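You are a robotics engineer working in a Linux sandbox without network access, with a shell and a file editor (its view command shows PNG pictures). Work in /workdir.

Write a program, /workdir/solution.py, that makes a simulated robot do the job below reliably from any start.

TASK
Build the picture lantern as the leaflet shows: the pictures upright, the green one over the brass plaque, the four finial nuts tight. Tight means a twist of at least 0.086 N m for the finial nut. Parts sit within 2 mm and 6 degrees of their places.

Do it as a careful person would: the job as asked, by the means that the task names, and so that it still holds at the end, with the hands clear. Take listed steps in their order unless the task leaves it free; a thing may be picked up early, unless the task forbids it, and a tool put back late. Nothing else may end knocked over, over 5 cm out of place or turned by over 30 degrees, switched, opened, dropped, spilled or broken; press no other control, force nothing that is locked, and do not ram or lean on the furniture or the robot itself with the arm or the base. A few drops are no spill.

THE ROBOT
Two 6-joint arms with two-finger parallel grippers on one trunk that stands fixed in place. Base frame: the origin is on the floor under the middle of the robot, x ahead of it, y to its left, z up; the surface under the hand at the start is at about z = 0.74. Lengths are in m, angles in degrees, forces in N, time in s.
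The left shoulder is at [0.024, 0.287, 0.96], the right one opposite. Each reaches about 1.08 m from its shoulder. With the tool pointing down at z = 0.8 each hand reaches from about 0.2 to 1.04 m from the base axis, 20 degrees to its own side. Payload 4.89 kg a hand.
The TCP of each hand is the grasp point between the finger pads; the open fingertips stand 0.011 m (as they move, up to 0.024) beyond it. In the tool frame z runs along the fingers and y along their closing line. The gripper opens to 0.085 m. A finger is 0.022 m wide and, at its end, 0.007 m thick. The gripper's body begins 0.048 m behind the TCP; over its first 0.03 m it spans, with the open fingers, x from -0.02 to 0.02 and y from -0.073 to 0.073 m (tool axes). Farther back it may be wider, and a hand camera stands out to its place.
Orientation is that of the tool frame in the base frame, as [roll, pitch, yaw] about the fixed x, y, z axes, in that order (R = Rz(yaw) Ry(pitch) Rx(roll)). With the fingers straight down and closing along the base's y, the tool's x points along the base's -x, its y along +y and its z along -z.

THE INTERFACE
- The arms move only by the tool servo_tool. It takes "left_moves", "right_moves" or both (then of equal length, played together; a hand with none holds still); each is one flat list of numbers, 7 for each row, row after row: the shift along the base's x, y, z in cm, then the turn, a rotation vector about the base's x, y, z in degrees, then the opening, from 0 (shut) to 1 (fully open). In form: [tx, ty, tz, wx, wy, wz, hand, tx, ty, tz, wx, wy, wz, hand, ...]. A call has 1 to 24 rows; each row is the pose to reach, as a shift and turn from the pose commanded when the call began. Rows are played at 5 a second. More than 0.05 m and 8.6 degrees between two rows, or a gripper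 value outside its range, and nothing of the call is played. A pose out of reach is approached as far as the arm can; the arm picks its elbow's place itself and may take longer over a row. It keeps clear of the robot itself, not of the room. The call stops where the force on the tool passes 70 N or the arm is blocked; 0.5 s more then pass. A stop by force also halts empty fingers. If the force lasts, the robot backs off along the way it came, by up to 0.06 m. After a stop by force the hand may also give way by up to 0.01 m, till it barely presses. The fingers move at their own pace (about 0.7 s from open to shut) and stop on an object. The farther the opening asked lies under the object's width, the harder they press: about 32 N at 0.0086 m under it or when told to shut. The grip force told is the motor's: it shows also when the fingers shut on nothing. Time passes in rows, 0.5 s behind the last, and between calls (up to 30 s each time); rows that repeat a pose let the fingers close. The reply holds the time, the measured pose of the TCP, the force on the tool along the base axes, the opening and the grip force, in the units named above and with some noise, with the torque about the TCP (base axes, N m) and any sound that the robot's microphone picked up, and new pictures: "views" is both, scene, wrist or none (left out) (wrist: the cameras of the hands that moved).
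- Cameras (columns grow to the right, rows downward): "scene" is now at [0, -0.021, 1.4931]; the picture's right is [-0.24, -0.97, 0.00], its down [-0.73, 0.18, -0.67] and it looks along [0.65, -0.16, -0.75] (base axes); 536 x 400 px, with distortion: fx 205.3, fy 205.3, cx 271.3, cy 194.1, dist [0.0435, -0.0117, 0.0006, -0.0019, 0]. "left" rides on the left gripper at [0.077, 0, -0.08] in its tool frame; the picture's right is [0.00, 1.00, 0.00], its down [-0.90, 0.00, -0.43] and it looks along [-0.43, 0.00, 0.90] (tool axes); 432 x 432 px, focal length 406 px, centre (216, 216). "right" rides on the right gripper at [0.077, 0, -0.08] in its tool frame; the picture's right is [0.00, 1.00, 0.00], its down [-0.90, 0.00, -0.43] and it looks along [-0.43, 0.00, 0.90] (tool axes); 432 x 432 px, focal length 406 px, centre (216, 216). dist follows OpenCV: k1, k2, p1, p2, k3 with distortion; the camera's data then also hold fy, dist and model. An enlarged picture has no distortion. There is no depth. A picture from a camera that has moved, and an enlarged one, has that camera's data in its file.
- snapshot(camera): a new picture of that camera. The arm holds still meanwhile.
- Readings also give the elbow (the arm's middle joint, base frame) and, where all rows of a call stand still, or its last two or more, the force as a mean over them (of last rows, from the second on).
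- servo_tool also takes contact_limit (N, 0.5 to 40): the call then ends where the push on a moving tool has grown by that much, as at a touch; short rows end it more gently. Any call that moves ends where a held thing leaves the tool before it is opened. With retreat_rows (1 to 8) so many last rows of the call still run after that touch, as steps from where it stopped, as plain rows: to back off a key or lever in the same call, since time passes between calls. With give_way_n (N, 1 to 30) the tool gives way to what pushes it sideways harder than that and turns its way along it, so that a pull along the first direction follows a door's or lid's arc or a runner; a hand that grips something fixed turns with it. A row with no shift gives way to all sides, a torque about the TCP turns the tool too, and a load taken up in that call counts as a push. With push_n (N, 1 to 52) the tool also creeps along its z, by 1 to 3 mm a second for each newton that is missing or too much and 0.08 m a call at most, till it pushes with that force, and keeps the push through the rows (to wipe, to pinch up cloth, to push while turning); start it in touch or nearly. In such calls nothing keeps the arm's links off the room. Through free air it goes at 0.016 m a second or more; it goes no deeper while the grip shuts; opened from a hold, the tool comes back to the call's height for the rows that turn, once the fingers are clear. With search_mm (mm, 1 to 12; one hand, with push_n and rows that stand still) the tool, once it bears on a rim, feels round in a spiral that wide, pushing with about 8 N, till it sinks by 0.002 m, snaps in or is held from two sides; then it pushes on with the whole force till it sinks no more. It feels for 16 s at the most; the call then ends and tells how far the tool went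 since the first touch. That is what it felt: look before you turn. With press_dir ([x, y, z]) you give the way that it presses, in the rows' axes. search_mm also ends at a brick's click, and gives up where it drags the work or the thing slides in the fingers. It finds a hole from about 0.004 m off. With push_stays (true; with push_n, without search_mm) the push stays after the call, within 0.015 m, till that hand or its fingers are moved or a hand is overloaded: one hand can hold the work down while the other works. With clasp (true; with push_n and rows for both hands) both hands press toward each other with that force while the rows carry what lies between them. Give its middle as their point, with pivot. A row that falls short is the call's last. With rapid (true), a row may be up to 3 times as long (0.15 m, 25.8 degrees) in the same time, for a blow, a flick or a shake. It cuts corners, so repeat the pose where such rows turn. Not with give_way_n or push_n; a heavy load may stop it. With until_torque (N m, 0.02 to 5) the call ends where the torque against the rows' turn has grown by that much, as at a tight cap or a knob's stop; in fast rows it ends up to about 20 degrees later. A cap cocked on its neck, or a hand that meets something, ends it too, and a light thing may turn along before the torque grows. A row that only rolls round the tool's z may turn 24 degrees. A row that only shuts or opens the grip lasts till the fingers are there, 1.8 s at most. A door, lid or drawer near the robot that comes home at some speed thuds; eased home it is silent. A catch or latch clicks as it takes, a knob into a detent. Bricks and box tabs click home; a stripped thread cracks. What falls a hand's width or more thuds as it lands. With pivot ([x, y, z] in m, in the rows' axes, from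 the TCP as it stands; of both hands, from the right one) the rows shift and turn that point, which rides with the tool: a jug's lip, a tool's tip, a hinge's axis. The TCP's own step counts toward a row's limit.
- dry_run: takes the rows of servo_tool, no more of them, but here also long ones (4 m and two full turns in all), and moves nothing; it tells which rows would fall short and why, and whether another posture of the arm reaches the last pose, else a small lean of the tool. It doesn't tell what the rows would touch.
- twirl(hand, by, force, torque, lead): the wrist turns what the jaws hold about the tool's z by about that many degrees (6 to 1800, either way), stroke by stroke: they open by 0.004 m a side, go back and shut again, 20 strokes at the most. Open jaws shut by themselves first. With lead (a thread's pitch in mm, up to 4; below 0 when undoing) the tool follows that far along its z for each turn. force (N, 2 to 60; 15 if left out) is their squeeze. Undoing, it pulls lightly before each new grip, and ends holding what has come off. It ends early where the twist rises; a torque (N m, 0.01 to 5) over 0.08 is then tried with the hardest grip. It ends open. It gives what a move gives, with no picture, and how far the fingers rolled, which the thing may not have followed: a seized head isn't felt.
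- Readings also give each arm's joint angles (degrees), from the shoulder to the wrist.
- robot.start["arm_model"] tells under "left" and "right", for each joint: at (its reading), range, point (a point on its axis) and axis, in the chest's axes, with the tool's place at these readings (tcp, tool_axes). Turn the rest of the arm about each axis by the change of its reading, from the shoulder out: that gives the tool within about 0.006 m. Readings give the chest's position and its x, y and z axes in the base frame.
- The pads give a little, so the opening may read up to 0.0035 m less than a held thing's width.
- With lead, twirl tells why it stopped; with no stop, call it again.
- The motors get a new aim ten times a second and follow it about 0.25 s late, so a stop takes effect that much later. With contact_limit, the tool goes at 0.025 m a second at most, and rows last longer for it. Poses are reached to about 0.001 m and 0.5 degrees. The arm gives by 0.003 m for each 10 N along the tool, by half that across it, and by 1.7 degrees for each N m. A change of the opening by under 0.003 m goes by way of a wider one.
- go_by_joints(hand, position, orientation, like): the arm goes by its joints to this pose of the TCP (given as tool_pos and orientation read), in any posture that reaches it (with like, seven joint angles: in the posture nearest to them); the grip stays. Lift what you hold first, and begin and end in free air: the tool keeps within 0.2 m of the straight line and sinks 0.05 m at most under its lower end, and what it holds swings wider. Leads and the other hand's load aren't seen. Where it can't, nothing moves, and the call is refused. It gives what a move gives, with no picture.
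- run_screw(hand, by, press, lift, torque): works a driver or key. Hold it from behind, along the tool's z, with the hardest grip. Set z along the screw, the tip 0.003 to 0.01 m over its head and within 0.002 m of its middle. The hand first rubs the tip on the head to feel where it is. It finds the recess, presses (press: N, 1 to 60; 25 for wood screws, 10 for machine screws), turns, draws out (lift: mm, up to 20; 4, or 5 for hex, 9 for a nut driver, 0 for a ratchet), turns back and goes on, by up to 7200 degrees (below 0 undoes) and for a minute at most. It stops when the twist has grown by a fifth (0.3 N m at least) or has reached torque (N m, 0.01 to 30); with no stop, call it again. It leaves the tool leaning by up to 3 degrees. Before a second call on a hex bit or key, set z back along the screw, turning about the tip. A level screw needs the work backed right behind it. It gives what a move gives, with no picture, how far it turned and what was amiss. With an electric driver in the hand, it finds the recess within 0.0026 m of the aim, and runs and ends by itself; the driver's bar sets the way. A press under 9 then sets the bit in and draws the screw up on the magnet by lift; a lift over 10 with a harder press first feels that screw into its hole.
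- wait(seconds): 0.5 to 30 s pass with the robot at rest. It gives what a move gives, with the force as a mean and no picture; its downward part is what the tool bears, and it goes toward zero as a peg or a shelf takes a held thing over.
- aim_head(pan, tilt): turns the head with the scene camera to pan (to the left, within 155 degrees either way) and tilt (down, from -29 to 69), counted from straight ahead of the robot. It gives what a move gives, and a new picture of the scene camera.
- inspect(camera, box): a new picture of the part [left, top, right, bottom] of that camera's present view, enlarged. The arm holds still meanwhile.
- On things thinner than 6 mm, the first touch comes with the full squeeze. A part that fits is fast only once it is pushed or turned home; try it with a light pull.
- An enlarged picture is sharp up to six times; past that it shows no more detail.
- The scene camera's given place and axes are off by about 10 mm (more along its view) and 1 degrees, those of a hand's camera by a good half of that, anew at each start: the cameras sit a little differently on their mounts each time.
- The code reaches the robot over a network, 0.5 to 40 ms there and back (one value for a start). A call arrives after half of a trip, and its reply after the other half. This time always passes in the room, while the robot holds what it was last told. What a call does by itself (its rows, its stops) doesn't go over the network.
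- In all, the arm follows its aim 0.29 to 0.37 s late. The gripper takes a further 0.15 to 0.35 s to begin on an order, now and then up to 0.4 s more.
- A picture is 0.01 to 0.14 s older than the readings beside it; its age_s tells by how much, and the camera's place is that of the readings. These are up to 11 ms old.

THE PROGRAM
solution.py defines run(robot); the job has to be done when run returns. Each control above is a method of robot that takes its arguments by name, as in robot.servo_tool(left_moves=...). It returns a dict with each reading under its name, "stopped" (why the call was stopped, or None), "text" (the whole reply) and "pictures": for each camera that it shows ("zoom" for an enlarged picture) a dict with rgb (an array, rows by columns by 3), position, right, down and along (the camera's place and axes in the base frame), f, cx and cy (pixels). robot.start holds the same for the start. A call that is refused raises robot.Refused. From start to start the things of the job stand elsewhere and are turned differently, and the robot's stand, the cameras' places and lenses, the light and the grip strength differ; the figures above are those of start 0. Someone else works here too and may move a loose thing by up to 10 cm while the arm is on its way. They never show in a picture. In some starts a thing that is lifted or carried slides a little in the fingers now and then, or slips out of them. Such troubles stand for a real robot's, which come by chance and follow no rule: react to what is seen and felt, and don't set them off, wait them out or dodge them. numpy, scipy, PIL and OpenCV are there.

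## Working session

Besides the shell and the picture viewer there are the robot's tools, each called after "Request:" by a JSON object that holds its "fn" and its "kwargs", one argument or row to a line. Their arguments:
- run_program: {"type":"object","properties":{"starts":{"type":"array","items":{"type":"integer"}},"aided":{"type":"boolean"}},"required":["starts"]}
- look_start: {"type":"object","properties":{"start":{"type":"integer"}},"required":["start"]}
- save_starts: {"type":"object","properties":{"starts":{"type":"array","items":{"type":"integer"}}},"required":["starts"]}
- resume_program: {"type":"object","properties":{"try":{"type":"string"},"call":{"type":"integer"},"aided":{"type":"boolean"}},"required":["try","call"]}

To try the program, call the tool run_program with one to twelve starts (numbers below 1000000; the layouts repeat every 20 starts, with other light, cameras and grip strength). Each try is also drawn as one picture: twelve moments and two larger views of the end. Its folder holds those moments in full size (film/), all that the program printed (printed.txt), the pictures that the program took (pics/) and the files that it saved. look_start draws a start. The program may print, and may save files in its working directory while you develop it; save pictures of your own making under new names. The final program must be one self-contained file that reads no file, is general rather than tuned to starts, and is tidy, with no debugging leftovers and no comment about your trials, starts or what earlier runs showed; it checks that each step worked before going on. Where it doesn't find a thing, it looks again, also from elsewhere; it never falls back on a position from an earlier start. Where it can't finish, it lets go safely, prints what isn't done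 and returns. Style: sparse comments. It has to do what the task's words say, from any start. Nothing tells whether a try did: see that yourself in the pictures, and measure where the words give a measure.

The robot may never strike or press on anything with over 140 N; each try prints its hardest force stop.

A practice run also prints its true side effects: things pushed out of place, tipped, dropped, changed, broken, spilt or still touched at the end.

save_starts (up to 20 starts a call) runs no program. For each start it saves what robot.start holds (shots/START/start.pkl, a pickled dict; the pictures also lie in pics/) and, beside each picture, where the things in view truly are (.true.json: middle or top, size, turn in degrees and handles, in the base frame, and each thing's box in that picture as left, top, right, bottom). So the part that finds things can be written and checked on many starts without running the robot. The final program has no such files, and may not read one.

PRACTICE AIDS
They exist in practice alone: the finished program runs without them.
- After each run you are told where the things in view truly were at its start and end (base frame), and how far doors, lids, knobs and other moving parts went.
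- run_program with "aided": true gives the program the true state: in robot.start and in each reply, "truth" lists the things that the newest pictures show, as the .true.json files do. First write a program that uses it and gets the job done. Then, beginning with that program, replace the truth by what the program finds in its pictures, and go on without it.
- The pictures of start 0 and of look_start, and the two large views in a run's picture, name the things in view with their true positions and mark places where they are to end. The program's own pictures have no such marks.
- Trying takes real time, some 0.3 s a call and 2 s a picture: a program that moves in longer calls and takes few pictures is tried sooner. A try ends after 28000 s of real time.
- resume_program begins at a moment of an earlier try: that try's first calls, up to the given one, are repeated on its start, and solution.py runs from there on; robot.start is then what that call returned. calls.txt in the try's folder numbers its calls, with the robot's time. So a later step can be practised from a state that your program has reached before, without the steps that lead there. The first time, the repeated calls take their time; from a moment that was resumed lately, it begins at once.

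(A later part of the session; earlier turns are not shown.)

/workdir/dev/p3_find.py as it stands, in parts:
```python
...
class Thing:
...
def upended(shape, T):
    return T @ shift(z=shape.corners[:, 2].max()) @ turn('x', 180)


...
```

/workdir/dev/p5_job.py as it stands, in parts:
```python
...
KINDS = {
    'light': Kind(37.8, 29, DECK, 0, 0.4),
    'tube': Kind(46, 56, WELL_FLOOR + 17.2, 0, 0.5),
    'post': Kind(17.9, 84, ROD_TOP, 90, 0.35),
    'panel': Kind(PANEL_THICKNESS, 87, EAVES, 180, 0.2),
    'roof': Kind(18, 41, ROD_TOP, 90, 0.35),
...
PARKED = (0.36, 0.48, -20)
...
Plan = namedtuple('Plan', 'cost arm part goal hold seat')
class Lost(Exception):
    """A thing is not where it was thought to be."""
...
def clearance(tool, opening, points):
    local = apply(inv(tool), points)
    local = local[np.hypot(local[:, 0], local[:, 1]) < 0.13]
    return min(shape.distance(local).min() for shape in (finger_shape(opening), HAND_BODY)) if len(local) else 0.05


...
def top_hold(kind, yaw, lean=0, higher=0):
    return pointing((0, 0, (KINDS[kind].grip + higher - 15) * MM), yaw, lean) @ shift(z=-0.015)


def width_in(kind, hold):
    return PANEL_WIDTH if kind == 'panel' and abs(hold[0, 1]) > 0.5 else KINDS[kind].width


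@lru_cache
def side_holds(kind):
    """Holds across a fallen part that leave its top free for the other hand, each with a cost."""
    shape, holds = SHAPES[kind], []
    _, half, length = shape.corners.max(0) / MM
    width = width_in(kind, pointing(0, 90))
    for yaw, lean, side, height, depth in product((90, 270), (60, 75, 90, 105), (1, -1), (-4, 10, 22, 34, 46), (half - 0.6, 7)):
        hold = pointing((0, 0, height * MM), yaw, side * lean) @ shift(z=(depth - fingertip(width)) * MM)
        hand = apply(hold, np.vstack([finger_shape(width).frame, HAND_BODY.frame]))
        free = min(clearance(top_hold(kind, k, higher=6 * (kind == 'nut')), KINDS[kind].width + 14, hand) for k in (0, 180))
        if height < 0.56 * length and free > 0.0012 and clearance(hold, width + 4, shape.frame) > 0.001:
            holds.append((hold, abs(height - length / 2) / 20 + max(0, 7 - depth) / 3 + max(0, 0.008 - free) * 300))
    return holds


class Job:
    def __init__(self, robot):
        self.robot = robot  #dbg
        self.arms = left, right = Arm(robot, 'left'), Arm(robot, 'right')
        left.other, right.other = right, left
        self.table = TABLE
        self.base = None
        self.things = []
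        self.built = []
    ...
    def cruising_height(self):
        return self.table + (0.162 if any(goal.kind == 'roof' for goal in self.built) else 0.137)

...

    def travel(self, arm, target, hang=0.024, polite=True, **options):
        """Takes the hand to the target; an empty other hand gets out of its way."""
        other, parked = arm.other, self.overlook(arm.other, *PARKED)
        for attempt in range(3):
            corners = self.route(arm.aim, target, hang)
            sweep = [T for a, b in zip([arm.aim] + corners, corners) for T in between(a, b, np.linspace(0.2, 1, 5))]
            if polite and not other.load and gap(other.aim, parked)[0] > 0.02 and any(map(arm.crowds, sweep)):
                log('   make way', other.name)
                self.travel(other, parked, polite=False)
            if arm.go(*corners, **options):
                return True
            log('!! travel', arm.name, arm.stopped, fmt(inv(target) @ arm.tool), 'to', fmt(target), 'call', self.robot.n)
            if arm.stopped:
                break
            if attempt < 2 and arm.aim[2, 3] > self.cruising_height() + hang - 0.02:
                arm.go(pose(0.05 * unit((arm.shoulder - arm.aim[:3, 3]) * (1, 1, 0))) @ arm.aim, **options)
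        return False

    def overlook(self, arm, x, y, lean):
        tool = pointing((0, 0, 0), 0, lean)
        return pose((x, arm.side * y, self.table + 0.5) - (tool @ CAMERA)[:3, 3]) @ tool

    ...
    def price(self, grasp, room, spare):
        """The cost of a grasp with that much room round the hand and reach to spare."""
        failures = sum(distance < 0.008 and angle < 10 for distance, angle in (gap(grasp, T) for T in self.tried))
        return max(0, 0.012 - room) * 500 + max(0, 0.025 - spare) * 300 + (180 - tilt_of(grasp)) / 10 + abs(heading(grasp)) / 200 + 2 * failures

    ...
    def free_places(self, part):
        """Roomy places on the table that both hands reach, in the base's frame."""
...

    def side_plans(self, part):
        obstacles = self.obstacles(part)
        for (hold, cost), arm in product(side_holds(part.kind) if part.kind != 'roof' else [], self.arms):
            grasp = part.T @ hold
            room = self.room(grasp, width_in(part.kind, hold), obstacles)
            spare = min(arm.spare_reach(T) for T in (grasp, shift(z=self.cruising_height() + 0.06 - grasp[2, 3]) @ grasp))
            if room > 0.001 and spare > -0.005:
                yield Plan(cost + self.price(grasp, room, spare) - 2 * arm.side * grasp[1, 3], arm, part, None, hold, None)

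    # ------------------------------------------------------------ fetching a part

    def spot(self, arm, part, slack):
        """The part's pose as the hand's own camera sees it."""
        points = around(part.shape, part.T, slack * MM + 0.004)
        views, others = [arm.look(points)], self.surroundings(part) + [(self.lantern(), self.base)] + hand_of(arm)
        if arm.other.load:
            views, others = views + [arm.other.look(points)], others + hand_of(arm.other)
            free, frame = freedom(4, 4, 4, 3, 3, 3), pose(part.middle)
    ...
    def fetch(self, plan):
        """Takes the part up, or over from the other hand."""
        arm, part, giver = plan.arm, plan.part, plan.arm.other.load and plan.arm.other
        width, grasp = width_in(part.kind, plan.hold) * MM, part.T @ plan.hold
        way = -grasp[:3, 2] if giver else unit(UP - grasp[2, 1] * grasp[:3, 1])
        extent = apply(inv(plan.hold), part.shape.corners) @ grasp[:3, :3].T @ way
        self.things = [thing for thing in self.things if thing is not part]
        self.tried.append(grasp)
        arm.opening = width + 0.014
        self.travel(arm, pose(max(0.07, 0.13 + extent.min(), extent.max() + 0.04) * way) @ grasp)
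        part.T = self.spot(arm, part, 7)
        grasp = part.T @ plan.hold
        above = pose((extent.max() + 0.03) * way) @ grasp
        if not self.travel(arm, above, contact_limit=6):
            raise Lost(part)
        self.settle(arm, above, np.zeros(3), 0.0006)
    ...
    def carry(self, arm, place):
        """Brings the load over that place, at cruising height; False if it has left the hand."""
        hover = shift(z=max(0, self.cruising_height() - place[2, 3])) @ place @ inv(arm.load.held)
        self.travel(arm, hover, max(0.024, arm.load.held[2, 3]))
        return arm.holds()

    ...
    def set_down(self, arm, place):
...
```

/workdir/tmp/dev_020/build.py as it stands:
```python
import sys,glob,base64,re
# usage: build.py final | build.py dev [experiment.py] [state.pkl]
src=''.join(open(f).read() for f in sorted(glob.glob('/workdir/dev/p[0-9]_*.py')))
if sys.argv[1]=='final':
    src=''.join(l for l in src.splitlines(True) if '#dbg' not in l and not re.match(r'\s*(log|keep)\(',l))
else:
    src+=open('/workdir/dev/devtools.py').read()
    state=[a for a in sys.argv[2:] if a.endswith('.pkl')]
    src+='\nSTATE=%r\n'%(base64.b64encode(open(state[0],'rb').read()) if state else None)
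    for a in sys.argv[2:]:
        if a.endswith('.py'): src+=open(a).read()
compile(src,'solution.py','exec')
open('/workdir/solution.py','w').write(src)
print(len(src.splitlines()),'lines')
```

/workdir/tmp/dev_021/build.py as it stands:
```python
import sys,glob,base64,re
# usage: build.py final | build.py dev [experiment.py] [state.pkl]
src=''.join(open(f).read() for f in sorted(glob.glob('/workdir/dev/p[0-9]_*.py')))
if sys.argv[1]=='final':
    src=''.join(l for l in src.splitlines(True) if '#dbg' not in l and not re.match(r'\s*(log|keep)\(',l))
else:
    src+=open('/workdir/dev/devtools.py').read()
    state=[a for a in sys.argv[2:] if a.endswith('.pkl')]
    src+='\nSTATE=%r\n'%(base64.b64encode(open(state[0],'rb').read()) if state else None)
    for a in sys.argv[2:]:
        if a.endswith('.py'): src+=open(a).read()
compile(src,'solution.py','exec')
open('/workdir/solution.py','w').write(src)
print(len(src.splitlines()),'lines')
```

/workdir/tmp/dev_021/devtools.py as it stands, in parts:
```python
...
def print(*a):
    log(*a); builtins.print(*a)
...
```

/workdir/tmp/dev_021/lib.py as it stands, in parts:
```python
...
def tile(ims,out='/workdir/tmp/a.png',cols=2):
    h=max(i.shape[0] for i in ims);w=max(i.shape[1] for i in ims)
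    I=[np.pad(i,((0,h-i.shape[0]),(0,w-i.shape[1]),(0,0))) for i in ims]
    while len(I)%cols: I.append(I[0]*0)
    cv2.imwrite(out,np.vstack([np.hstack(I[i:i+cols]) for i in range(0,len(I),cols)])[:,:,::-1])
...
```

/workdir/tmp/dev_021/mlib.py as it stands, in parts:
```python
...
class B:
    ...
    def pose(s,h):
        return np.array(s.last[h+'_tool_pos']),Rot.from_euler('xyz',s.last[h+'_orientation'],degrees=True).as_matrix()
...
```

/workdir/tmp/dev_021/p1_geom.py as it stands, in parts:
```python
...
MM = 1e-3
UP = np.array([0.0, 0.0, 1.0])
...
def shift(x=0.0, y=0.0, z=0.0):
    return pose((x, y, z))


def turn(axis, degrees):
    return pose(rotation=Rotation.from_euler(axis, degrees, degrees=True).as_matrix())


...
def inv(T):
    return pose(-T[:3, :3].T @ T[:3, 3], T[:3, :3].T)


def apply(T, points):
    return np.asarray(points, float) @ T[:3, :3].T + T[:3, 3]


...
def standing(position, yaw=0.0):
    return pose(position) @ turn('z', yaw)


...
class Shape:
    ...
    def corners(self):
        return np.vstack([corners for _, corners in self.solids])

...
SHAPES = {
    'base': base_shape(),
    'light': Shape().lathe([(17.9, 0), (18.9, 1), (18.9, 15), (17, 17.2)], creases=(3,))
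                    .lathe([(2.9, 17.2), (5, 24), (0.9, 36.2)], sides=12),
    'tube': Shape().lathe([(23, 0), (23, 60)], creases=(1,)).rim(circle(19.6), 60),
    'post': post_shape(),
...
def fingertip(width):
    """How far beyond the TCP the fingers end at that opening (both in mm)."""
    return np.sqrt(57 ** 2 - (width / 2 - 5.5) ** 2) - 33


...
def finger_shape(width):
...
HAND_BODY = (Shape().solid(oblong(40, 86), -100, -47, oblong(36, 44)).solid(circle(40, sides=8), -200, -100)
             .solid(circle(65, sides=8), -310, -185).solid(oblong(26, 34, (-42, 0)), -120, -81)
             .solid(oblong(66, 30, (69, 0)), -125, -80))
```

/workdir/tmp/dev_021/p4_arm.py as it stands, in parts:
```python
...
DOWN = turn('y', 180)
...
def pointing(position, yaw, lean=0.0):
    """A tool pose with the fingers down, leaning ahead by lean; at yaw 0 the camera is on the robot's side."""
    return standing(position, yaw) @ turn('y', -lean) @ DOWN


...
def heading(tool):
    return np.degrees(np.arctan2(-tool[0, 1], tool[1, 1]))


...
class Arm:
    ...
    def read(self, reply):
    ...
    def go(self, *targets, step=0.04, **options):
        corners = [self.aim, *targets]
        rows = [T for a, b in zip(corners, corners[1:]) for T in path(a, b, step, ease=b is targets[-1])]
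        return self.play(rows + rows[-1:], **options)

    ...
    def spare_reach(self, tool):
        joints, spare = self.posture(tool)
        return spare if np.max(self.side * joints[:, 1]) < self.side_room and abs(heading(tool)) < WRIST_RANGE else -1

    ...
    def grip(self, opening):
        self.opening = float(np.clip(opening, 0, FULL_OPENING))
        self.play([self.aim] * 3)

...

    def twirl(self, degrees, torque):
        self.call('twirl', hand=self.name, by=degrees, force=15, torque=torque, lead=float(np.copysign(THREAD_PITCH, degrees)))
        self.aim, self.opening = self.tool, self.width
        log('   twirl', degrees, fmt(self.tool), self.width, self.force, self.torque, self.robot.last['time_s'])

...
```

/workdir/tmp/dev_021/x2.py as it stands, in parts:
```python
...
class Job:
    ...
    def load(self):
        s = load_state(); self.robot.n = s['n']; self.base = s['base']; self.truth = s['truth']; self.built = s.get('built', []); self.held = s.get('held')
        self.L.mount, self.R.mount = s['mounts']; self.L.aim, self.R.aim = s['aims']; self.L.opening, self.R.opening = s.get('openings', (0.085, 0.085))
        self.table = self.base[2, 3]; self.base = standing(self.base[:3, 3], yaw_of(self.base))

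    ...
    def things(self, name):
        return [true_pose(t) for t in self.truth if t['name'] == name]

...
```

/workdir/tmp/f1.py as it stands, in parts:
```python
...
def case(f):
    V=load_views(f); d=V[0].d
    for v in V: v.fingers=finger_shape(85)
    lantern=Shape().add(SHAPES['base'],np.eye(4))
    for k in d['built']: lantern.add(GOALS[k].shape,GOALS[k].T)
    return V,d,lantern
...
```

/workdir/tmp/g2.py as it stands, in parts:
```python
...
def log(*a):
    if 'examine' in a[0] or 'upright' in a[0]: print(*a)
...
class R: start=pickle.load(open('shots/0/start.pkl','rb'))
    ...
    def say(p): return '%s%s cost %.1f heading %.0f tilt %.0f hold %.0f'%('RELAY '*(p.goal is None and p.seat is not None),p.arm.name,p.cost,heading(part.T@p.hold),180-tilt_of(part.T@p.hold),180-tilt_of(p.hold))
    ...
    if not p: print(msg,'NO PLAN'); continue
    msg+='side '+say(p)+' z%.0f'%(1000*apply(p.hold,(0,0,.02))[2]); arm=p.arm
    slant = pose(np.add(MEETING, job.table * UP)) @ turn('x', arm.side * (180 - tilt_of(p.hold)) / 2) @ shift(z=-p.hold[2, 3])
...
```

```bash
cd /workdir && python3 - <<'E'
p='dev/p5_job.py'; s=open(p).read()
old=s[s.index("@lru_cache\ndef side_holds"):s.index("class Job:")]
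new='''@lru_cache
def side_holds(kind):
    """Holds across a fallen part, each with a cost and whether it leaves the part's top free for the other hand."""
    shape, holds = SHAPES[kind], []
    _, half, length = shape.corners.max(0) / MM
    width = width_in(kind, pointing(0, 90))
    heights = np.arange(-4, length - 8, 12.5)
    for yaw, lean, side, height, depth in product((90, 270), range(45, 136, 15), (1, -1), heights, (half - 0.6, 7)):
        hold = pointing((0, 0, height * MM), yaw, side * lean) @ shift(z=(depth - fingertip(width)) * MM)
        hand = apply(hold, np.vstack([finger_shape(width).frame, HAND_BODY.frame]))
        free = min(clearance(top_hold(kind, k, higher=6 * (kind == 'nut')), KINDS[kind].width + 14, hand) for k in (0, 180))
        if clearance(hold, width + 4, shape.frame) > 0.001:
            passable = free > 0.0012 and 50 < lean < 110 and height < 0.56 * length
            cost = abs(height - length / 2) / 20 + max(0, 7 - depth) / 3 + (max(0, 0.008 - free) * 300 if passable else 15)
            holds.append((hold, cost, passable))
    return holds


'''
s=s.replace(old,new)
old=s[s.index("    def side_plans(self, part):"):s.index("    # ------------------------------------------------------------ fetching a part")]
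new='''    def side_plans(self, part):
        """The ways to pick up a fallen part; one with a seat only lays it down there, in the open."""
        obstacles, place = self.obstacles(part), self.free_places(part)[0]
        ends = [part.T, upended(part.shape, part.T)][:1 + (part.kind in ('post', 'tube'))]
        for T, (hold, cost, passable) in product(ends, side_holds(part.kind) if part.kind != 'roof' else []):
            grasp = T @ hold
            room = self.room(grasp, width_in(part.kind, hold), obstacles)
            lying = turn('x', np.copysign(90, T[2, 1]))
            seat = standing((self.base @ place)[:3, 3] + part.shape.corners[:, 1].max() * UP, -heading(lying @ hold)) @ lying
            for arm in self.arms if room > 0.001 else ():
                spare = min(arm.spare_reach(T) for T in (grasp, shift(z=self.cruising_height() + 0.06 - grasp[2, 3]) @ grasp))
                if spare > -0.005:
                    yield Plan(cost + self.price(grasp, room, spare) - 2 * arm.side * grasp[1, 3], arm, part, None,
                               inv(part.T) @ grasp, None if passable else inv(self.base) @ seat)

'''
s=s.replace(old,new)
open(p,'w').write(s)
E
grep -n "hold_out" -A 18 dev/p5_job.py | sed -n 1,22p
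```

```text
539:    def hold_out(self, goals):
540-        """Picks up a fallen part by its sides and holds it out; gives the other hand's plan for it."""
541-        plan = cheapest(plan for part in self.parts(goals[0]) for plan in self.side_plans(part))
542-        if plan is None:
543-            raise Lost(goals[0])
544-        arm, part = plan.arm, plan.part
545-        log('SIDE', part, arm.name, 'cost %.2f' % plan.cost, 'heading %.0f tilt %.0f' % (heading(part.T @ plan.hold), 180 - tilt_of(part.T @ plan.hold)), 'hold', fmt(plan.hold), 'call', self.robot.n)
546-        self.station(arm.other)
547-        self.fetch(plan)
548-        slant = pose(np.add(MEETING, self.table * UP)) @ turn('x', arm.side * (180 - tilt_of(plan.hold)) / 2) @ shift(z=-plan.hold[2, 3])
549-        self.travel(arm, max((slant @ turn('z', k) @ plan.hold for k in (0, 180)), key=tilt_of), 0.06)
550-        part.T = arm.tool @ arm.load.held
551-        plan = arm.holds() and self.choose(goals, [part])
552-        if not plan:
553-            raise Lost(part)
554-        return plan
555-
556-    def carry(self, arm, place):
557-        """Brings the load over that place, at cruising height; False if it has left the hand."""
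--
742:        plan = self.choose(goals, self.parts(goals[0])) or self.hold_out(goals)
743-        arm, part, goal = plan.arm, plan.part, plan.goal
```

```bash
cd /workdir && python3 - <<'E'
p='dev/p5_job.py'; s=open(p).read()
old=s[s.index("    def side_plans(self, part):"):s.index("    # ------------------------------------------------------------ fetching a part")]
new='''    def side_plans(self, part):
        """The ways to pick up a fallen part; one with a seat only lays it down there, in the open."""
        obstacles, place = self.obstacles(part), self.base @ self.free_places(part)[0]
        _, half, length = part.shape.corners.max(0)
        twins = [part] + [Thing(part.kind, part.colour, upended(part.shape, part.T))] * (part.kind in ('post', 'tube'))
        for twin, (hold, cost, passable) in product(twins, side_holds(part.kind) if part.kind != 'roof' else []):
            grasp = twin.T @ hold
            room = self.room(grasp, width_in(part.kind, hold), obstacles)
            lying = turn('x', np.copysign(90, twin.T[2, 1])) @ shift(z=-length / 2)
            seat = None if passable else inv(self.base) @ standing(place[:3, 3] + half * UP, -heading(lying @ hold)) @ lying
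            for arm in self.arms if room > 0.001 else ():
                spare = min(arm.spare_reach(T) for T in (grasp, shift(z=self.cruising_height() + 0.06 - grasp[2, 3]) @ grasp))
                if spare > -0.005:
                    yield Plan(cost + self.price(grasp, room, spare) - 2 * arm.side * grasp[1, 3], arm, twin, None, hold, seat)

'''
s=s.replace(old,new)
s=s.replace("""        self.things = [thing for thing in self.things if thing is not part]
        self.tried""","""        self.things = [thing for thing in self.things if not np.allclose(thing.middle, part.middle)]
        self.tried""")
s=s.replace("""        self.fetch(plan)
        slant = """,""" 	self.fetch(plan)
        if plan.seat is not None:
            self.set_down(arm, self.base @ plan.seat)
            raise Lost(part)
        slant = """.replace(" \t","        "))
s=s.replace("key=tilt_of), 0.06)","key=tilt_of))")
s=s.replace("""        self.travel(arm, hover, max(0.024, arm.load.held[2, 3]))""","""        self.travel(arm, hover)""")
s=s.replace("""    def travel(self, arm, target, hang=0.024, polite=True, **options):
        \"\"\"Takes the hand to the target; an empty other hand gets out of its way.\"\"\"
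        other, parked = arm.other, self.overlook(arm.other, *PARKED)
""","""    def travel(self, arm, target, polite=True, **options):
        \"\"\"Takes the hand to the target; an empty other hand gets out of its way.\"\"\"
        other, parked = arm.other, self.overlook(arm.other, *PARKED)
        hang = max(arm.hang(arm.aim), arm.hang(target))
""")
open(p,'w').write(s)
p='dev/p4_arm.py'; s=open(p).read()
s=s.replace("""    def twirl(self, degrees, torque):""","""    def hang(self, tool):
        \"\"\"How far the fingers or the load reach below the TCP at that pose.\"\"\"
        corners = apply(self.load.held, self.load.part.shape.corners) if self.load else np.zeros((1, 3))
        return max(0.024, -np.min(corners @ tool[2, :3]))

    def twirl(self, degrees, torque):""")
open(p,'w').write(s)
p='tmp/g2.py'; s=open(p).read()
s=s.replace("    msg+='side '","    if p.seat is not None: print(msg,'LAY DOWN',say(p)); continue\n    job.things.remove(part); part=p.part; job.things.append(part)\n    msg+='side '")
open(p,'w').write(s)
E
(timeout 570 python3 tmp/g2.py panel > tmp/g2a.txt 2>&1 &); timeout 570 python3 tmp/g2.py post nut roof light tube 2>&1 | grep -v "^ *upright" | cut -c1-260 | sed 's/examine.*deg//' | paste - - ; sed 's/examine.*deg//' tmp/g2a.txt | paste - -
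```

```text
123_02 truth [0.785, -0.251, 0.749] 90    	      -> err 0.3 tilt 90 side right cost 5.8 heading 68 tilt 1 hold 90 z34 | meet heading -90 | left cost 4.9 heading -0 tilt 45 hold 0 1s
123_03 truth [0.584, -0.042, 0.749] 90    	      -> err 0.4 tilt 90 side right cost 0.8 heading -58 tilt 1 hold 90 z34 | meet heading 90 | left cost 3.7 heading 90 tilt 31 hold 14 0s
123_04 truth [0.703, -0.11, 0.749] 90    	      -> err 0.4 tilt 90 side right cost 1.8 heading -25 tilt 0 hold 90 z8 | meet heading -90 | left cost 3.6 heading 90 tilt 31 hold 14 0s
123_12 truth [0.617, 0.042, 0.749] 90    	      -> err 0.3 tilt 90  NO PLAN
125_03 truth [0.859, -0.262, 0.753] 96    	      -> err 0.9 tilt 96 side right cost 0.8 heading 31 tilt 6 hold 90 z34 | meet heading -90 | left cost 7.0 heading -0 tilt 47 hold 14 0s
125_04 truth [0.833, -0.205, 0.753] 96    	      -> err 62.5 tilt 96 side right cost 0.8 heading 32 tilt 6 hold 90 z34 | meet heading -90 | left cost 7.0 heading -0 tilt 47 hold 14 1s
126_02 truth [0.791, -0.335, 0.754] 96    	      -> err 0.6 tilt 96 side right cost 0.5 heading 13 tilt 6 hold 90 z34 | meet heading 90 | left cost 3.6 heading 90 tilt 31 hold 14 1s
126_04 truth [0.885, -0.272, 0.754] 96    	      -> err 0.7 tilt 96 side right cost 1.0 heading 19 tilt 10 hold 105 z47 | meet heading 90 | left cost 7.9 heading -0 tilt 53 hold 0 1s
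126_11 truth [0.651, 0.179, 0.749] 90    	      -> err 0.7 tilt 90  NO PLAN
128_02 truth [0.7, -0.114, 0.754] 96    	      -> err 0.6 tilt 96 side right cost 1.4 heading -83 tilt 6 hold 90 z34 | meet heading 90 | left cost 4.1 heading 90 tilt 31 hold 14 1s
128_03 truth [0.752, -0.225, 0.753] 96    	      -> err 1.0 tilt 96  NO PLAN
128_04 truth [0.633, -0.255, 0.753] 96    	      -> err 1.0 tilt 96 side right cost 0.8 heading 18 tilt 7 hold 90 z34 | meet heading 90 | left cost 4.1 heading 90 tilt 31 hold 14 0s
128_12 truth [0.413, 0.148, 0.749] 90    	      -> err 0.3 tilt 90 side left cost 2.4 heading 38 tilt 0 hold 90 z-4 | meet heading 90 | right cost 11.2 heading 21 tilt 43 hold 14 1s
129_02 truth [0.604, -0.116, 0.755] 90    	      -> err 0.5 tilt 90 side right cost 5.4 heading -1 tilt 0 hold 90 z21 | meet heading -90 | left cost 4.1 heading 90 tilt 31 hold 14 1s
129_03 truth [0.651, -0.202, 0.752] 90    	      -> err 5.9 tilt 91 side right cost 2.5 heading 82 tilt 2 hold 90 z-4 | meet heading 90 | left cost 3.9 heading 90 tilt 31 hold 14 1s
129_04 truth [0.661, -0.11, 0.752] 90    	      -> err 1.5 tilt 90  NO PLAN
129_10 truth [0.583, -0.158, 0.769] 9    	      -> err 1.3 tilt 9  direct right cost 1.1 heading 6 tilt 9 hold 0
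131_12 truth [0.478, -0.107, 0.749] 90    	      -> err 0.5 tilt 90 side right cost 2.5 heading 38 tilt 0 hold 90 z-4 | meet heading 90 | left cost 11.4 heading -21 tilt 43 hold 14 1s
123_06 truth [0.689, -0.014, 0.762] 90    	   NOT FOUND
123_07 truth [0.654, 0.113, 0.766] 90    	      -> err 1.0 tilt 89 side left cost 3.6 heading -101 tilt 1 hold 90 z46 | meet heading 90 | right cost 5.7 heading -0 tilt 45 hold 0 2s
123_08 truth [0.663, 0.226, 0.766] 90    	      -> err 0.9 tilt 89 side left cost 2.2 heading 88 tilt 1 hold 90 z21 | meet heading 90 | right cost 4.7 heading -0 tilt 45 hold 0 1s
125_07 truth [0.818, 0.116, 0.793] 42    	      -> err 1.9 tilt 43  LAY DOWN RELAY left cost 16.6 heading 79 tilt 2 hold 45
125_08 truth [0.824, 0.18, 0.783] 23    	      -> err 0.4 tilt 23  direct left cost 2.4 heading -11 tilt 23 hold 0
126_06 truth [0.721, 0.281, 0.793] 42    	      -> err 0.5 tilt 43 side left cost 5.5 heading 82 tilt 17 hold 60 z18 | meet heading -90 | right cost 6.1 heading -0 tilt 30 hold 0 0s
127_07 truth [0.647, 0.178, 0.78] 17    	      -> err 1.5 tilt 16  LAY DOWN RELAY left cost 18.6 heading 51 tilt 29 hold 45
127_08 truth [0.661, 0.429, 0.793] 42    	      -> err 0.9 tilt 42 side left cost 3.1 heading -90 tilt 33 hold 75 z43 | meet heading -90 | right cost 6.8 heading 0 tilt 38 hold 0 1s
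127_09 truth [0.663, 0.372, 0.795] 34    	      -> err 0.2 tilt 33  direct left cost 7.1 heading 1 tilt 33 hold 0
128_06 truth [0.582, 0.296, 0.797] 18    	      -> err 0.3 tilt 18  direct left cost 7.6 heading -3 tilt 18 hold 0
128_07 truth [0.562, 0.116, 0.754] 78    	      -> err 0.3 tilt 78 side left cost 2.7 heading -95 tilt 3 hold 75 z18 | meet heading -90 | right cost 4.1 heading -0 tilt 38 hold 0 0s
129_06 truth [0.326, 0.126, 0.742] 90    	      -> err 0.3 tilt 89 side left cost 4.4 heading 25 tilt 1 hold 90 z46 | meet heading -90 | right cost 5.3 heading -0 tilt 45 hold 0 0s
129_07 truth [0.595, 0.111, 0.752] 75    	      -> err 1.1 tilt 74 side left cost 3.8 heading -96 tilt 16 hold 90 z46 | meet heading -90 | right cost 4.8 heading -0 tilt 45 hold 0 0s
```

```bash
cd /workdir && grep -n "def side_plans" -A 17 dev/p5_job.py && grep -n "def hold_out" -A 22 dev/p5_job.py && cat > tmp/v3.py <<'E'
import sys
__name__='x'
exec(open('/workdir/tmp/f1.py').read())
ims=[]
for c in sys.argv[1:]:
    V,d,l=case('tmp/cases/%s.pkl'%c); print(c,d['mode'],d['mine'][0]['centre'])
    ims+=[cv2.resize(v.rgb.astype(np.uint8),(324,324),interpolation=cv2.INTER_AREA) for v in V if v.tag=='close'][1:]
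tile(ims,cols=4)
E
python3 tmp/v3.py 123_12 126_11 128_03 129_04
```

```text
470:    def side_plans(self, part):
471-        """The ways to pick up a fallen part; one with a seat only lays it down there, in the open."""
472-        obstacles, place = self.obstacles(part), self.base @ self.free_places(part)[0]
473-        _, half, length = part.shape.corners.max(0)
474-        twins = [part] + [Thing(part.kind, part.colour, upended(part.shape, part.T))] * (part.kind in ('post', 'tube'))
475-        for twin, (hold, cost, passable) in product(twins, side_holds(part.kind) if part.kind != 'roof' else []):
476-            grasp = twin.T @ hold
477-            room = self.room(grasp, width_in(part.kind, hold), obstacles)
478-            lying = turn('x', np.copysign(90, twin.T[2, 1])) @ shift(z=-length / 2)
479-            seat = None if passable else inv(self.base) @ standing(place[:3, 3] + half * UP, -heading(lying @ hold)) @ lying
480-            for arm in self.arms if room > 0.001 else ():
481-                spare = min(arm.spare_reach(T) for T in (grasp, shift(z=self.cruising_height() + 0.06 - grasp[2, 3]) @ grasp))
482-                if spare > -0.005:
483-                    yield Plan(cost + self.price(grasp, room, spare) - 2 * arm.side * grasp[1, 3], arm, twin, None, hold, seat)
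484-
485-    # ------------------------------------------------------------ fetching a part
486-
487-    def spot(self, arm, part, slack):
540:    def hold_out(self, goals):
541-        """Picks up a fallen part by its sides and holds it out; gives the other hand's plan for it."""
542-        plan = cheapest(plan for part in self.parts(goals[0]) for plan in self.side_plans(part))
543-        if plan is None:
544-            raise Lost(goals[0])
545-        arm, part = plan.arm, plan.part
546-        log('SIDE', part, arm.name, 'cost %.2f' % plan.cost, 'heading %.0f tilt %.0f' % (heading(part.T @ plan.hold), 180 - tilt_of(part.T @ plan.hold)), 'hold', fmt(plan.hold), 'call', self.robot.n)
547-        self.station(arm.other)
548-        self.fetch(plan)
549-        if plan.seat is not None:
550-            self.set_down(arm, self.base @ plan.seat)
551-            raise Lost(part)
552-        slant = pose(np.add(MEETING, self.table * UP)) @ turn('x', arm.side * (180 - tilt_of(plan.hold)) / 2) @ shift(z=-plan.hold[2, 3])
553-        self.travel(arm, max((slant @ turn('z', k) @ plan.hold for k in (0, 180)), key=tilt_of))
554-        part.T = arm.tool @ arm.load.held
555-        plan = arm.holds() and self.choose(goals, [part])
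556-        if not plan:
557-            raise Lost(part)
558-        return plan
559-
560-    def carry(self, arm, place):
561-        """Brings the load over that place, at cruising height; False if it has left the hand."""
562-        hover = shift(z=max(0, self.cruising_height() - place[2, 3])) @ place @ inv(arm.load.held)
123_12 C [0.617, 0.042, 0.749]
126_11 A [0.651, 0.179, 0.749]
128_03 A [0.752, -0.225, 0.753]
129_04 A [0.661, -0.11, 0.752]
```

View /workdir/tmp/a.png

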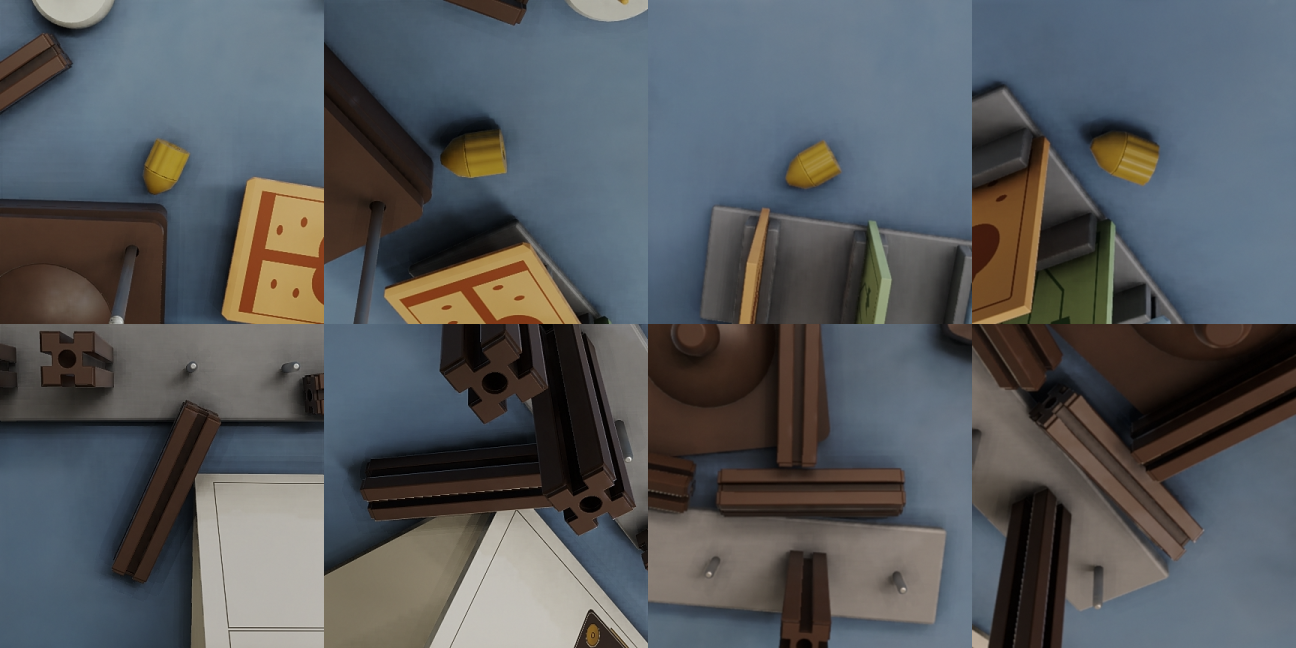

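```bash
cd /workdir && python3 - <<'E'
p='dev/p5_job.py'; s=open(p).read()
s=s.replace("heights, (half - 0.6, 7)):","heights, (half - 0.6, 3, 7)):")
open(p,'w').write(s)
E
cat > dev/e_slip.py <<'E'

# forced slips during lift-off
_carry = Job.carry
def carry(self, arm, place):
    if not hasattr(self, 'drops'):
        self.rng = np.random.default_rng(int(abs(self.robot.start['left_tool_pos'][0] * 1e4)))
        self.drops = DROPS(self.rng)
        log('DROPS', self.drops)
    k = len(self.built)
    if k in self.drops and arm.aim[2, 3] < self.table + 0.14:
        self.drops.remove(k)
        part = arm.load.part
        z = max(0, self.rng.uniform(0.05, 0.13) - 0.03)
        T = shift(*self.rng.normal(size=2) * 0.002, z) @ arm.aim
        if part.kind == 'nut': T = T @ turn('y', self.rng.choice([-40, 40]) if arm.spare_reach(T) > 0.2 else -35)
        arm.go(T)
        arm.grip(arm.width + 0.008); self.robot.wait(seconds=1); arm.grip(0)
        log('DROP', part, round(z + 0.03, 3), 'call', self.robot.n)
    return _carry(self, arm, place)
Job.carry = carry
def DROPS(rng): return [int(rng.integers(2, 6)), int(rng.integers(6, 10)), int(rng.integers(11, 15))]
E
python3 dev/build.py dev dev/e_slip.py; timeout 500 python3 tmp/g2.py nut 2>&1 | sed 's/examine.*deg//' | paste - -
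```

```text
1761 lines
123_12 truth [0.617, 0.042, 0.749] 90    	      -> err 0.3 tilt 90 side left cost 6.4 heading -24 tilt 15 hold 105 z-4 | meet heading -90 | right cost 10.7 heading -0 tilt 53 hold 0 1s
126_11 truth [0.651, 0.179, 0.749] 90    	      -> err 0.7 tilt 90  LAY DOWN RELAY left cost 23.1 heading -61 tilt 30 hold 120
128_12 truth [0.413, 0.148, 0.749] 90    	      -> err 0.3 tilt 90 side left cost 2.4 heading 38 tilt 0 hold 90 z-4 | meet heading 90 | right cost 11.2 heading 21 tilt 43 hold 14 1s
131_12 truth [0.478, -0.107, 0.749] 90    	      -> err 0.5 tilt 90 side right cost 2.5 heading 38 tilt 0 hold 90 z-4 | meet heading 90 | left cost 11.4 heading -21 tilt 43 hold 14 1s
```

Request:
{"fn": "run_program", "kwargs": {
  "starts": [132,133,134,135],
  "aided": true
}}

```text
start 132: the program ran to its end; ended at 1803 s after 607 calls; force stops 0; side effects: none; picture: runs/022_start132/film.png
truly, at the start (base frame, m): lantern base middle [0.734, 0.041, 0.799], turned -80.0 degrees; battery tea light middle [0.63, -0.177, 0.758], turned -8.0 degrees; diffuser tube middle [0.75, -0.112, 0.77], turned 19.0 degrees; corner post middle [0.851, -0.214, 0.792], turned -121.0 degrees; corner post middle [0.828, -0.253, 0.792], turned -121.0 degrees; corner post middle [0.805, -0.291, 0.792], turned -121.0 degrees; corner post middle [0.782, -0.33, 0.792], turned -121.0 degrees; spring panel middle [0.773, 0.222, 0.786], turned -1.0 degrees; summer panel middle [0.776, 0.326, 0.786], turned -1.0 degrees; autumn panel middle [0.772, 0.17, 0.786], turned -1.0 degrees; winter panel middle [0.775, 0.277, 0.786], turned -1.0 degrees; lantern roof middle [0.619, -0.305, 0.76], turned 170.0 degrees; finial nut middle [0.613, 0.111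, 0.752], turned -59.0 degrees; finial nut middle [0.668, 0.185, 0.752], turned -164.0 degrees; finial nut middle [0.616, 0.06, 0.752], turned -103.0 degrees; finial nut middle [0.519, 0.243, 0.752], turned -16.0 degrees
truly, at the end (base frame, m): lantern base middle [0.734, 0.042, 0.799], turned -81.0 degrees; corner post middle [0.767, 0.088, 0.8], turned -169.0 degrees; corner post middle [0.702, -0.004, 0.8], turned -80.0 degrees; corner post middle [0.689, 0.075, 0.8], turned -81.0 degrees; spring panel middle [0.695, 0.036, 0.801], turned -81.0 degrees; winter panel middle [0.728, 0.081, 0.801], turned 9.0 degrees; lantern roof middle [0.735, 0.042, 0.864], turned -170.0 degrees; finial nut middle [0.767, 0.088, 0.862], turned -90.0 degrees; finial nut middle [0.702, -0.004, 0.862], turned -120.0 degrees; finial nut middle [0.688, 0.075, 0.862], turned -86.0 degrees; finial nut middle [0.78, 0.009, 0.862], turned -26.0 degrees
solution.py:1628: UserWarning: Gimbal lock detected. Setting third angle to zero since it is not possible to uniquely determine all angles.
  plan = self.choose(goals, self.parts(goals[0])) or self.hold_out(goals)

start 133: the program ran to its end; ended at 1969 s after 665 calls; force stops 0; side effects: none; picture: runs/022_start133/film.png
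truly, at the start (base frame, m): lantern base middle [0.713, 0.061, 0.799], turned 65.0 degrees; battery tea light middle [0.55, 0.008, 0.758], turned -53.0 degrees; diffuser tube middle [0.646, 0.211, 0.77], turned -69.0 degrees; corner post middle [0.785, -0.064, 0.792], turned -91.0 degrees; corner post middle [0.784, -0.109, 0.792], turned -91.0 degrees; corner post middle [0.783, -0.154, 0.792], turned -91.0 degrees; corner post middle [0.782, -0.199, 0.792], turned -91.0 degrees; spring panel middle [0.719, 0.347, 0.786], turned -8.0 degrees; summer panel middle [0.733, 0.45, 0.786], turned -8.0 degrees; autumn panel middle [0.711, 0.296, 0.786], turned -8.0 degrees; winter panel middle [0.726, 0.401, 0.786], turned -8.0 degrees; lantern roof middle [0.618, -0.14, 0.76], turned -142.0 degrees; finial nut middle [0.603, 0.517, 0.752], turned 131.0 degrees; finial nut middle [0.839, 0.363, 0.752], turned -7.0 degrees; finial nut middle [0.609, 0.285, 0.752], turned 82.0 degrees; finial nut middle [0.505, 0.314, 0.752], turned -54.0 degrees
truly, at the end (base frame, m): lantern base middle [0.707, 0.062, 0.799], turned 61.0 degrees; corner post middle [0.762, 0.078, 0.8], turned 151.0 degrees; corner post middle [0.653, 0.047, 0.8], turned 151.0 degrees; corner post middle [0.723, 0.008, 0.8], turned -30.0 degrees; corner post middle [0.691, 0.117, 0.8], turned 150.0 degrees; summer panel middle [0.727, 0.097, 0.801], turned -29.0 degrees; autumn panel middle [0.672, 0.081, 0.801], turned 61.0 degrees; winter panel middle [0.688, 0.027, 0.801], turned -29.0 degrees; lantern roof middle [0.706, 0.063, 0.864], turned 151.0 degrees; finial nut middle [0.691, 0.117, 0.862], turned 85.0 degrees; finial nut middle [0.723, 0.008, 0.862], turned -54.0 degrees; finial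 nut middle [0.652, 0.046, 0.862], turned 34.0 degrees; finial nut middle [0.761, 0.078, 0.862], turned -152.0 degrees
solution.py:1628: UserWarning: Gimbal lock detected. Setting third angle to zero since it is not possible to uniquely determine all angles.
  plan = self.choose(goals, self.parts(goals[0])) or self.hold_out(goals)

start 134: the program ran to its end; ended at 1969 s after 656 calls; force stops 0; side effects: none; picture: runs/022_start134/film.png
truly, at the start (base frame, m): lantern base middle [0.738, 0.042, 0.799], turned 40.0 degrees; battery tea light middle [0.473, 0.23, 0.758], turned -71.0 degrees; diffuser tube middle [0.51, 0.115, 0.77], turned 38.0 degrees; corner post middle [0.776, -0.083, 0.792], turned -111.0 degrees; corner post middle [0.76, -0.125, 0.792], turned -111.0 degrees; corner post middle [0.744, -0.167, 0.792], turned -111.0 degrees; corner post middle [0.729, -0.209, 0.792], turned -111.0 degrees; spring panel middle [0.645, 0.237, 0.786], turned 7.0 degrees; summer panel middle [0.631, 0.34, 0.786], turned 7.0 degrees; autumn panel middle [0.651, 0.186, 0.786], turned 7.0 degrees; winter panel middle [0.637, 0.292, 0.786], turned 7.0 degrees; lantern roof middle [0.535, -0.127, 0.76], turned -156.0 degrees; finial nut middle [0.621, 0.055, 0.752], turned -30.0 degrees; finial nut middle [0.592, 0.118, 0.752], turned 80.0 degrees; finial nut middle [0.536, -0.015, 0.752], turned 79.0 degrees; finial nut middle [0.721, 0.446, 0.752], turned 162.0 degrees
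truly, at the end (base frame, m): lantern base middle [0.738, 0.042, 0.799], turned 38.0 degrees; corner post middle [0.731, -0.014, 0.8], turned -53.0 degrees; corner post middle [0.794, 0.035, 0.8], turned -142.0 degrees; corner post middle [0.681, 0.049, 0.8], turned -53.0 degrees; corner post middle [0.745, 0.098, 0.8], turned -141.0 degrees; spring panel middle [0.762, 0.01, 0.801], turned 38.0 degrees; autumn panel middle [0.713, 0.073, 0.801], turned 37.0 degrees; winter panel middle [0.707, 0.017, 0.801], turned -52.0 degrees; lantern roof middle [0.738, 0.042, 0.864], turned -142.0 degrees; finial nut middle [0.794, 0.035, 0.862], turned 26.0 degrees; finial nut middle [0.731, -0.014, 0.862], turned 92.0 degrees; finial nut middle [0.682, 0.049, 0.862], turned 94.0 degrees; finial nut middle [0.745, 0.098, 0.862], turned 180.0 degrees
solution.py:1628: UserWarning: Gimbal lock detected. Setting third angle to zero since it is not possible to uniquely determine all angles.
  plan = self.choose(goals, self.parts(goals[0])) or self.hold_out(goals)

start 135: the program ran to its end; ended at 824 s after 404 calls; force stops 0; side effects: none; picture: runs/022_start135/film.png
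truly, at the start (base frame, m): lantern base middle [0.699, 0.158, 0.799], turned -88.0 degrees; battery tea light middle [0.511, 0.189, 0.758], turned 165.0 degrees; diffuser tube middle [0.811, 0.148, 0.77], turned -158.0 degrees; corner post middle [0.74, -0.039, 0.792], turned -65.0 degrees; corner post middle [0.759, -0.08, 0.792], turned -65.0 degrees; corner post middle [0.778, -0.121, 0.792], turned -65.0 degrees; corner post middle [0.797, -0.162, 0.792], turned -65.0 degrees; spring panel middle [0.708, 0.318, 0.786], turned 3.0 degrees; summer panel middle [0.703, 0.422, 0.786], turned 3.0 degrees; autumn panel middle [0.711, 0.266, 0.786], turned 3.0 degrees; winter panel middle [0.705, 0.373, 0.786], turned 3.0 degrees; lantern roof middle [0.496, -0.007, 0.76], turned -53.0 degrees; finial nut middle [0.776, 0.379, 0.752], turned 42.0 degrees; finial nut middle [0.54, 0.26, 0.752], turned -165.0 degrees; finial nut middle [0.552, 0.471, 0.752], turned -108.0 degrees; finial nut middle [0.593, 0.321, 0.752], turned -178.0 degrees
truly, at the end (base frame, m): lantern base middle [0.699, 0.158, 0.799], turned -88.0 degrees; diffuser tube middle [0.7, 0.159, 0.79], turned -163.0 degrees; corner post middle [0.738, 0.199, 0.8], turned 2.0 degrees; corner post middle [0.658, 0.197, 0.8], turned -87.0 degrees; corner post middle [0.661, 0.117, 0.8], turned -178.0 degrees; corner post middle [0.741, 0.12, 0.8], turned 2.0 degrees; spring panel middle [0.708, 0.318, 0.786], turned 3.0 degrees; summer panel middle [0.703, 0.422, 0.786], turned 3.0 degrees; autumn panel middle [0.711, 0.266, 0.786], turned 3.0 degrees; winter panel middle [0.599, 0.144, 0.742], turned -9.0 degrees; lantern roof middle [0.496, -0.007, 0.76], turned -53.0 degrees; finial nut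 middle [0.776, 0.379, 0.752], turned 42.0 degrees; finial nut middle [0.54, 0.26, 0.752], turned -165.0 degrees; finial nut middle [0.552, 0.471, 0.752], turned -108.0 degrees; finial nut middle [0.593, 0.321, 0.752], turned -178.0 degrees
solution.py:1628: UserWarning: Gimbal lock detected. Setting third angle to zero since it is not possible to uniquely determine all angles.
  plan = self.choose(goals, self.parts(goals[0])) or self.hold_out(goals)
Stopped: no blue panel was found.
Not done: blue panel, orange panel, yellow panel, green panel, roof, nut, nut, nut, nut
```

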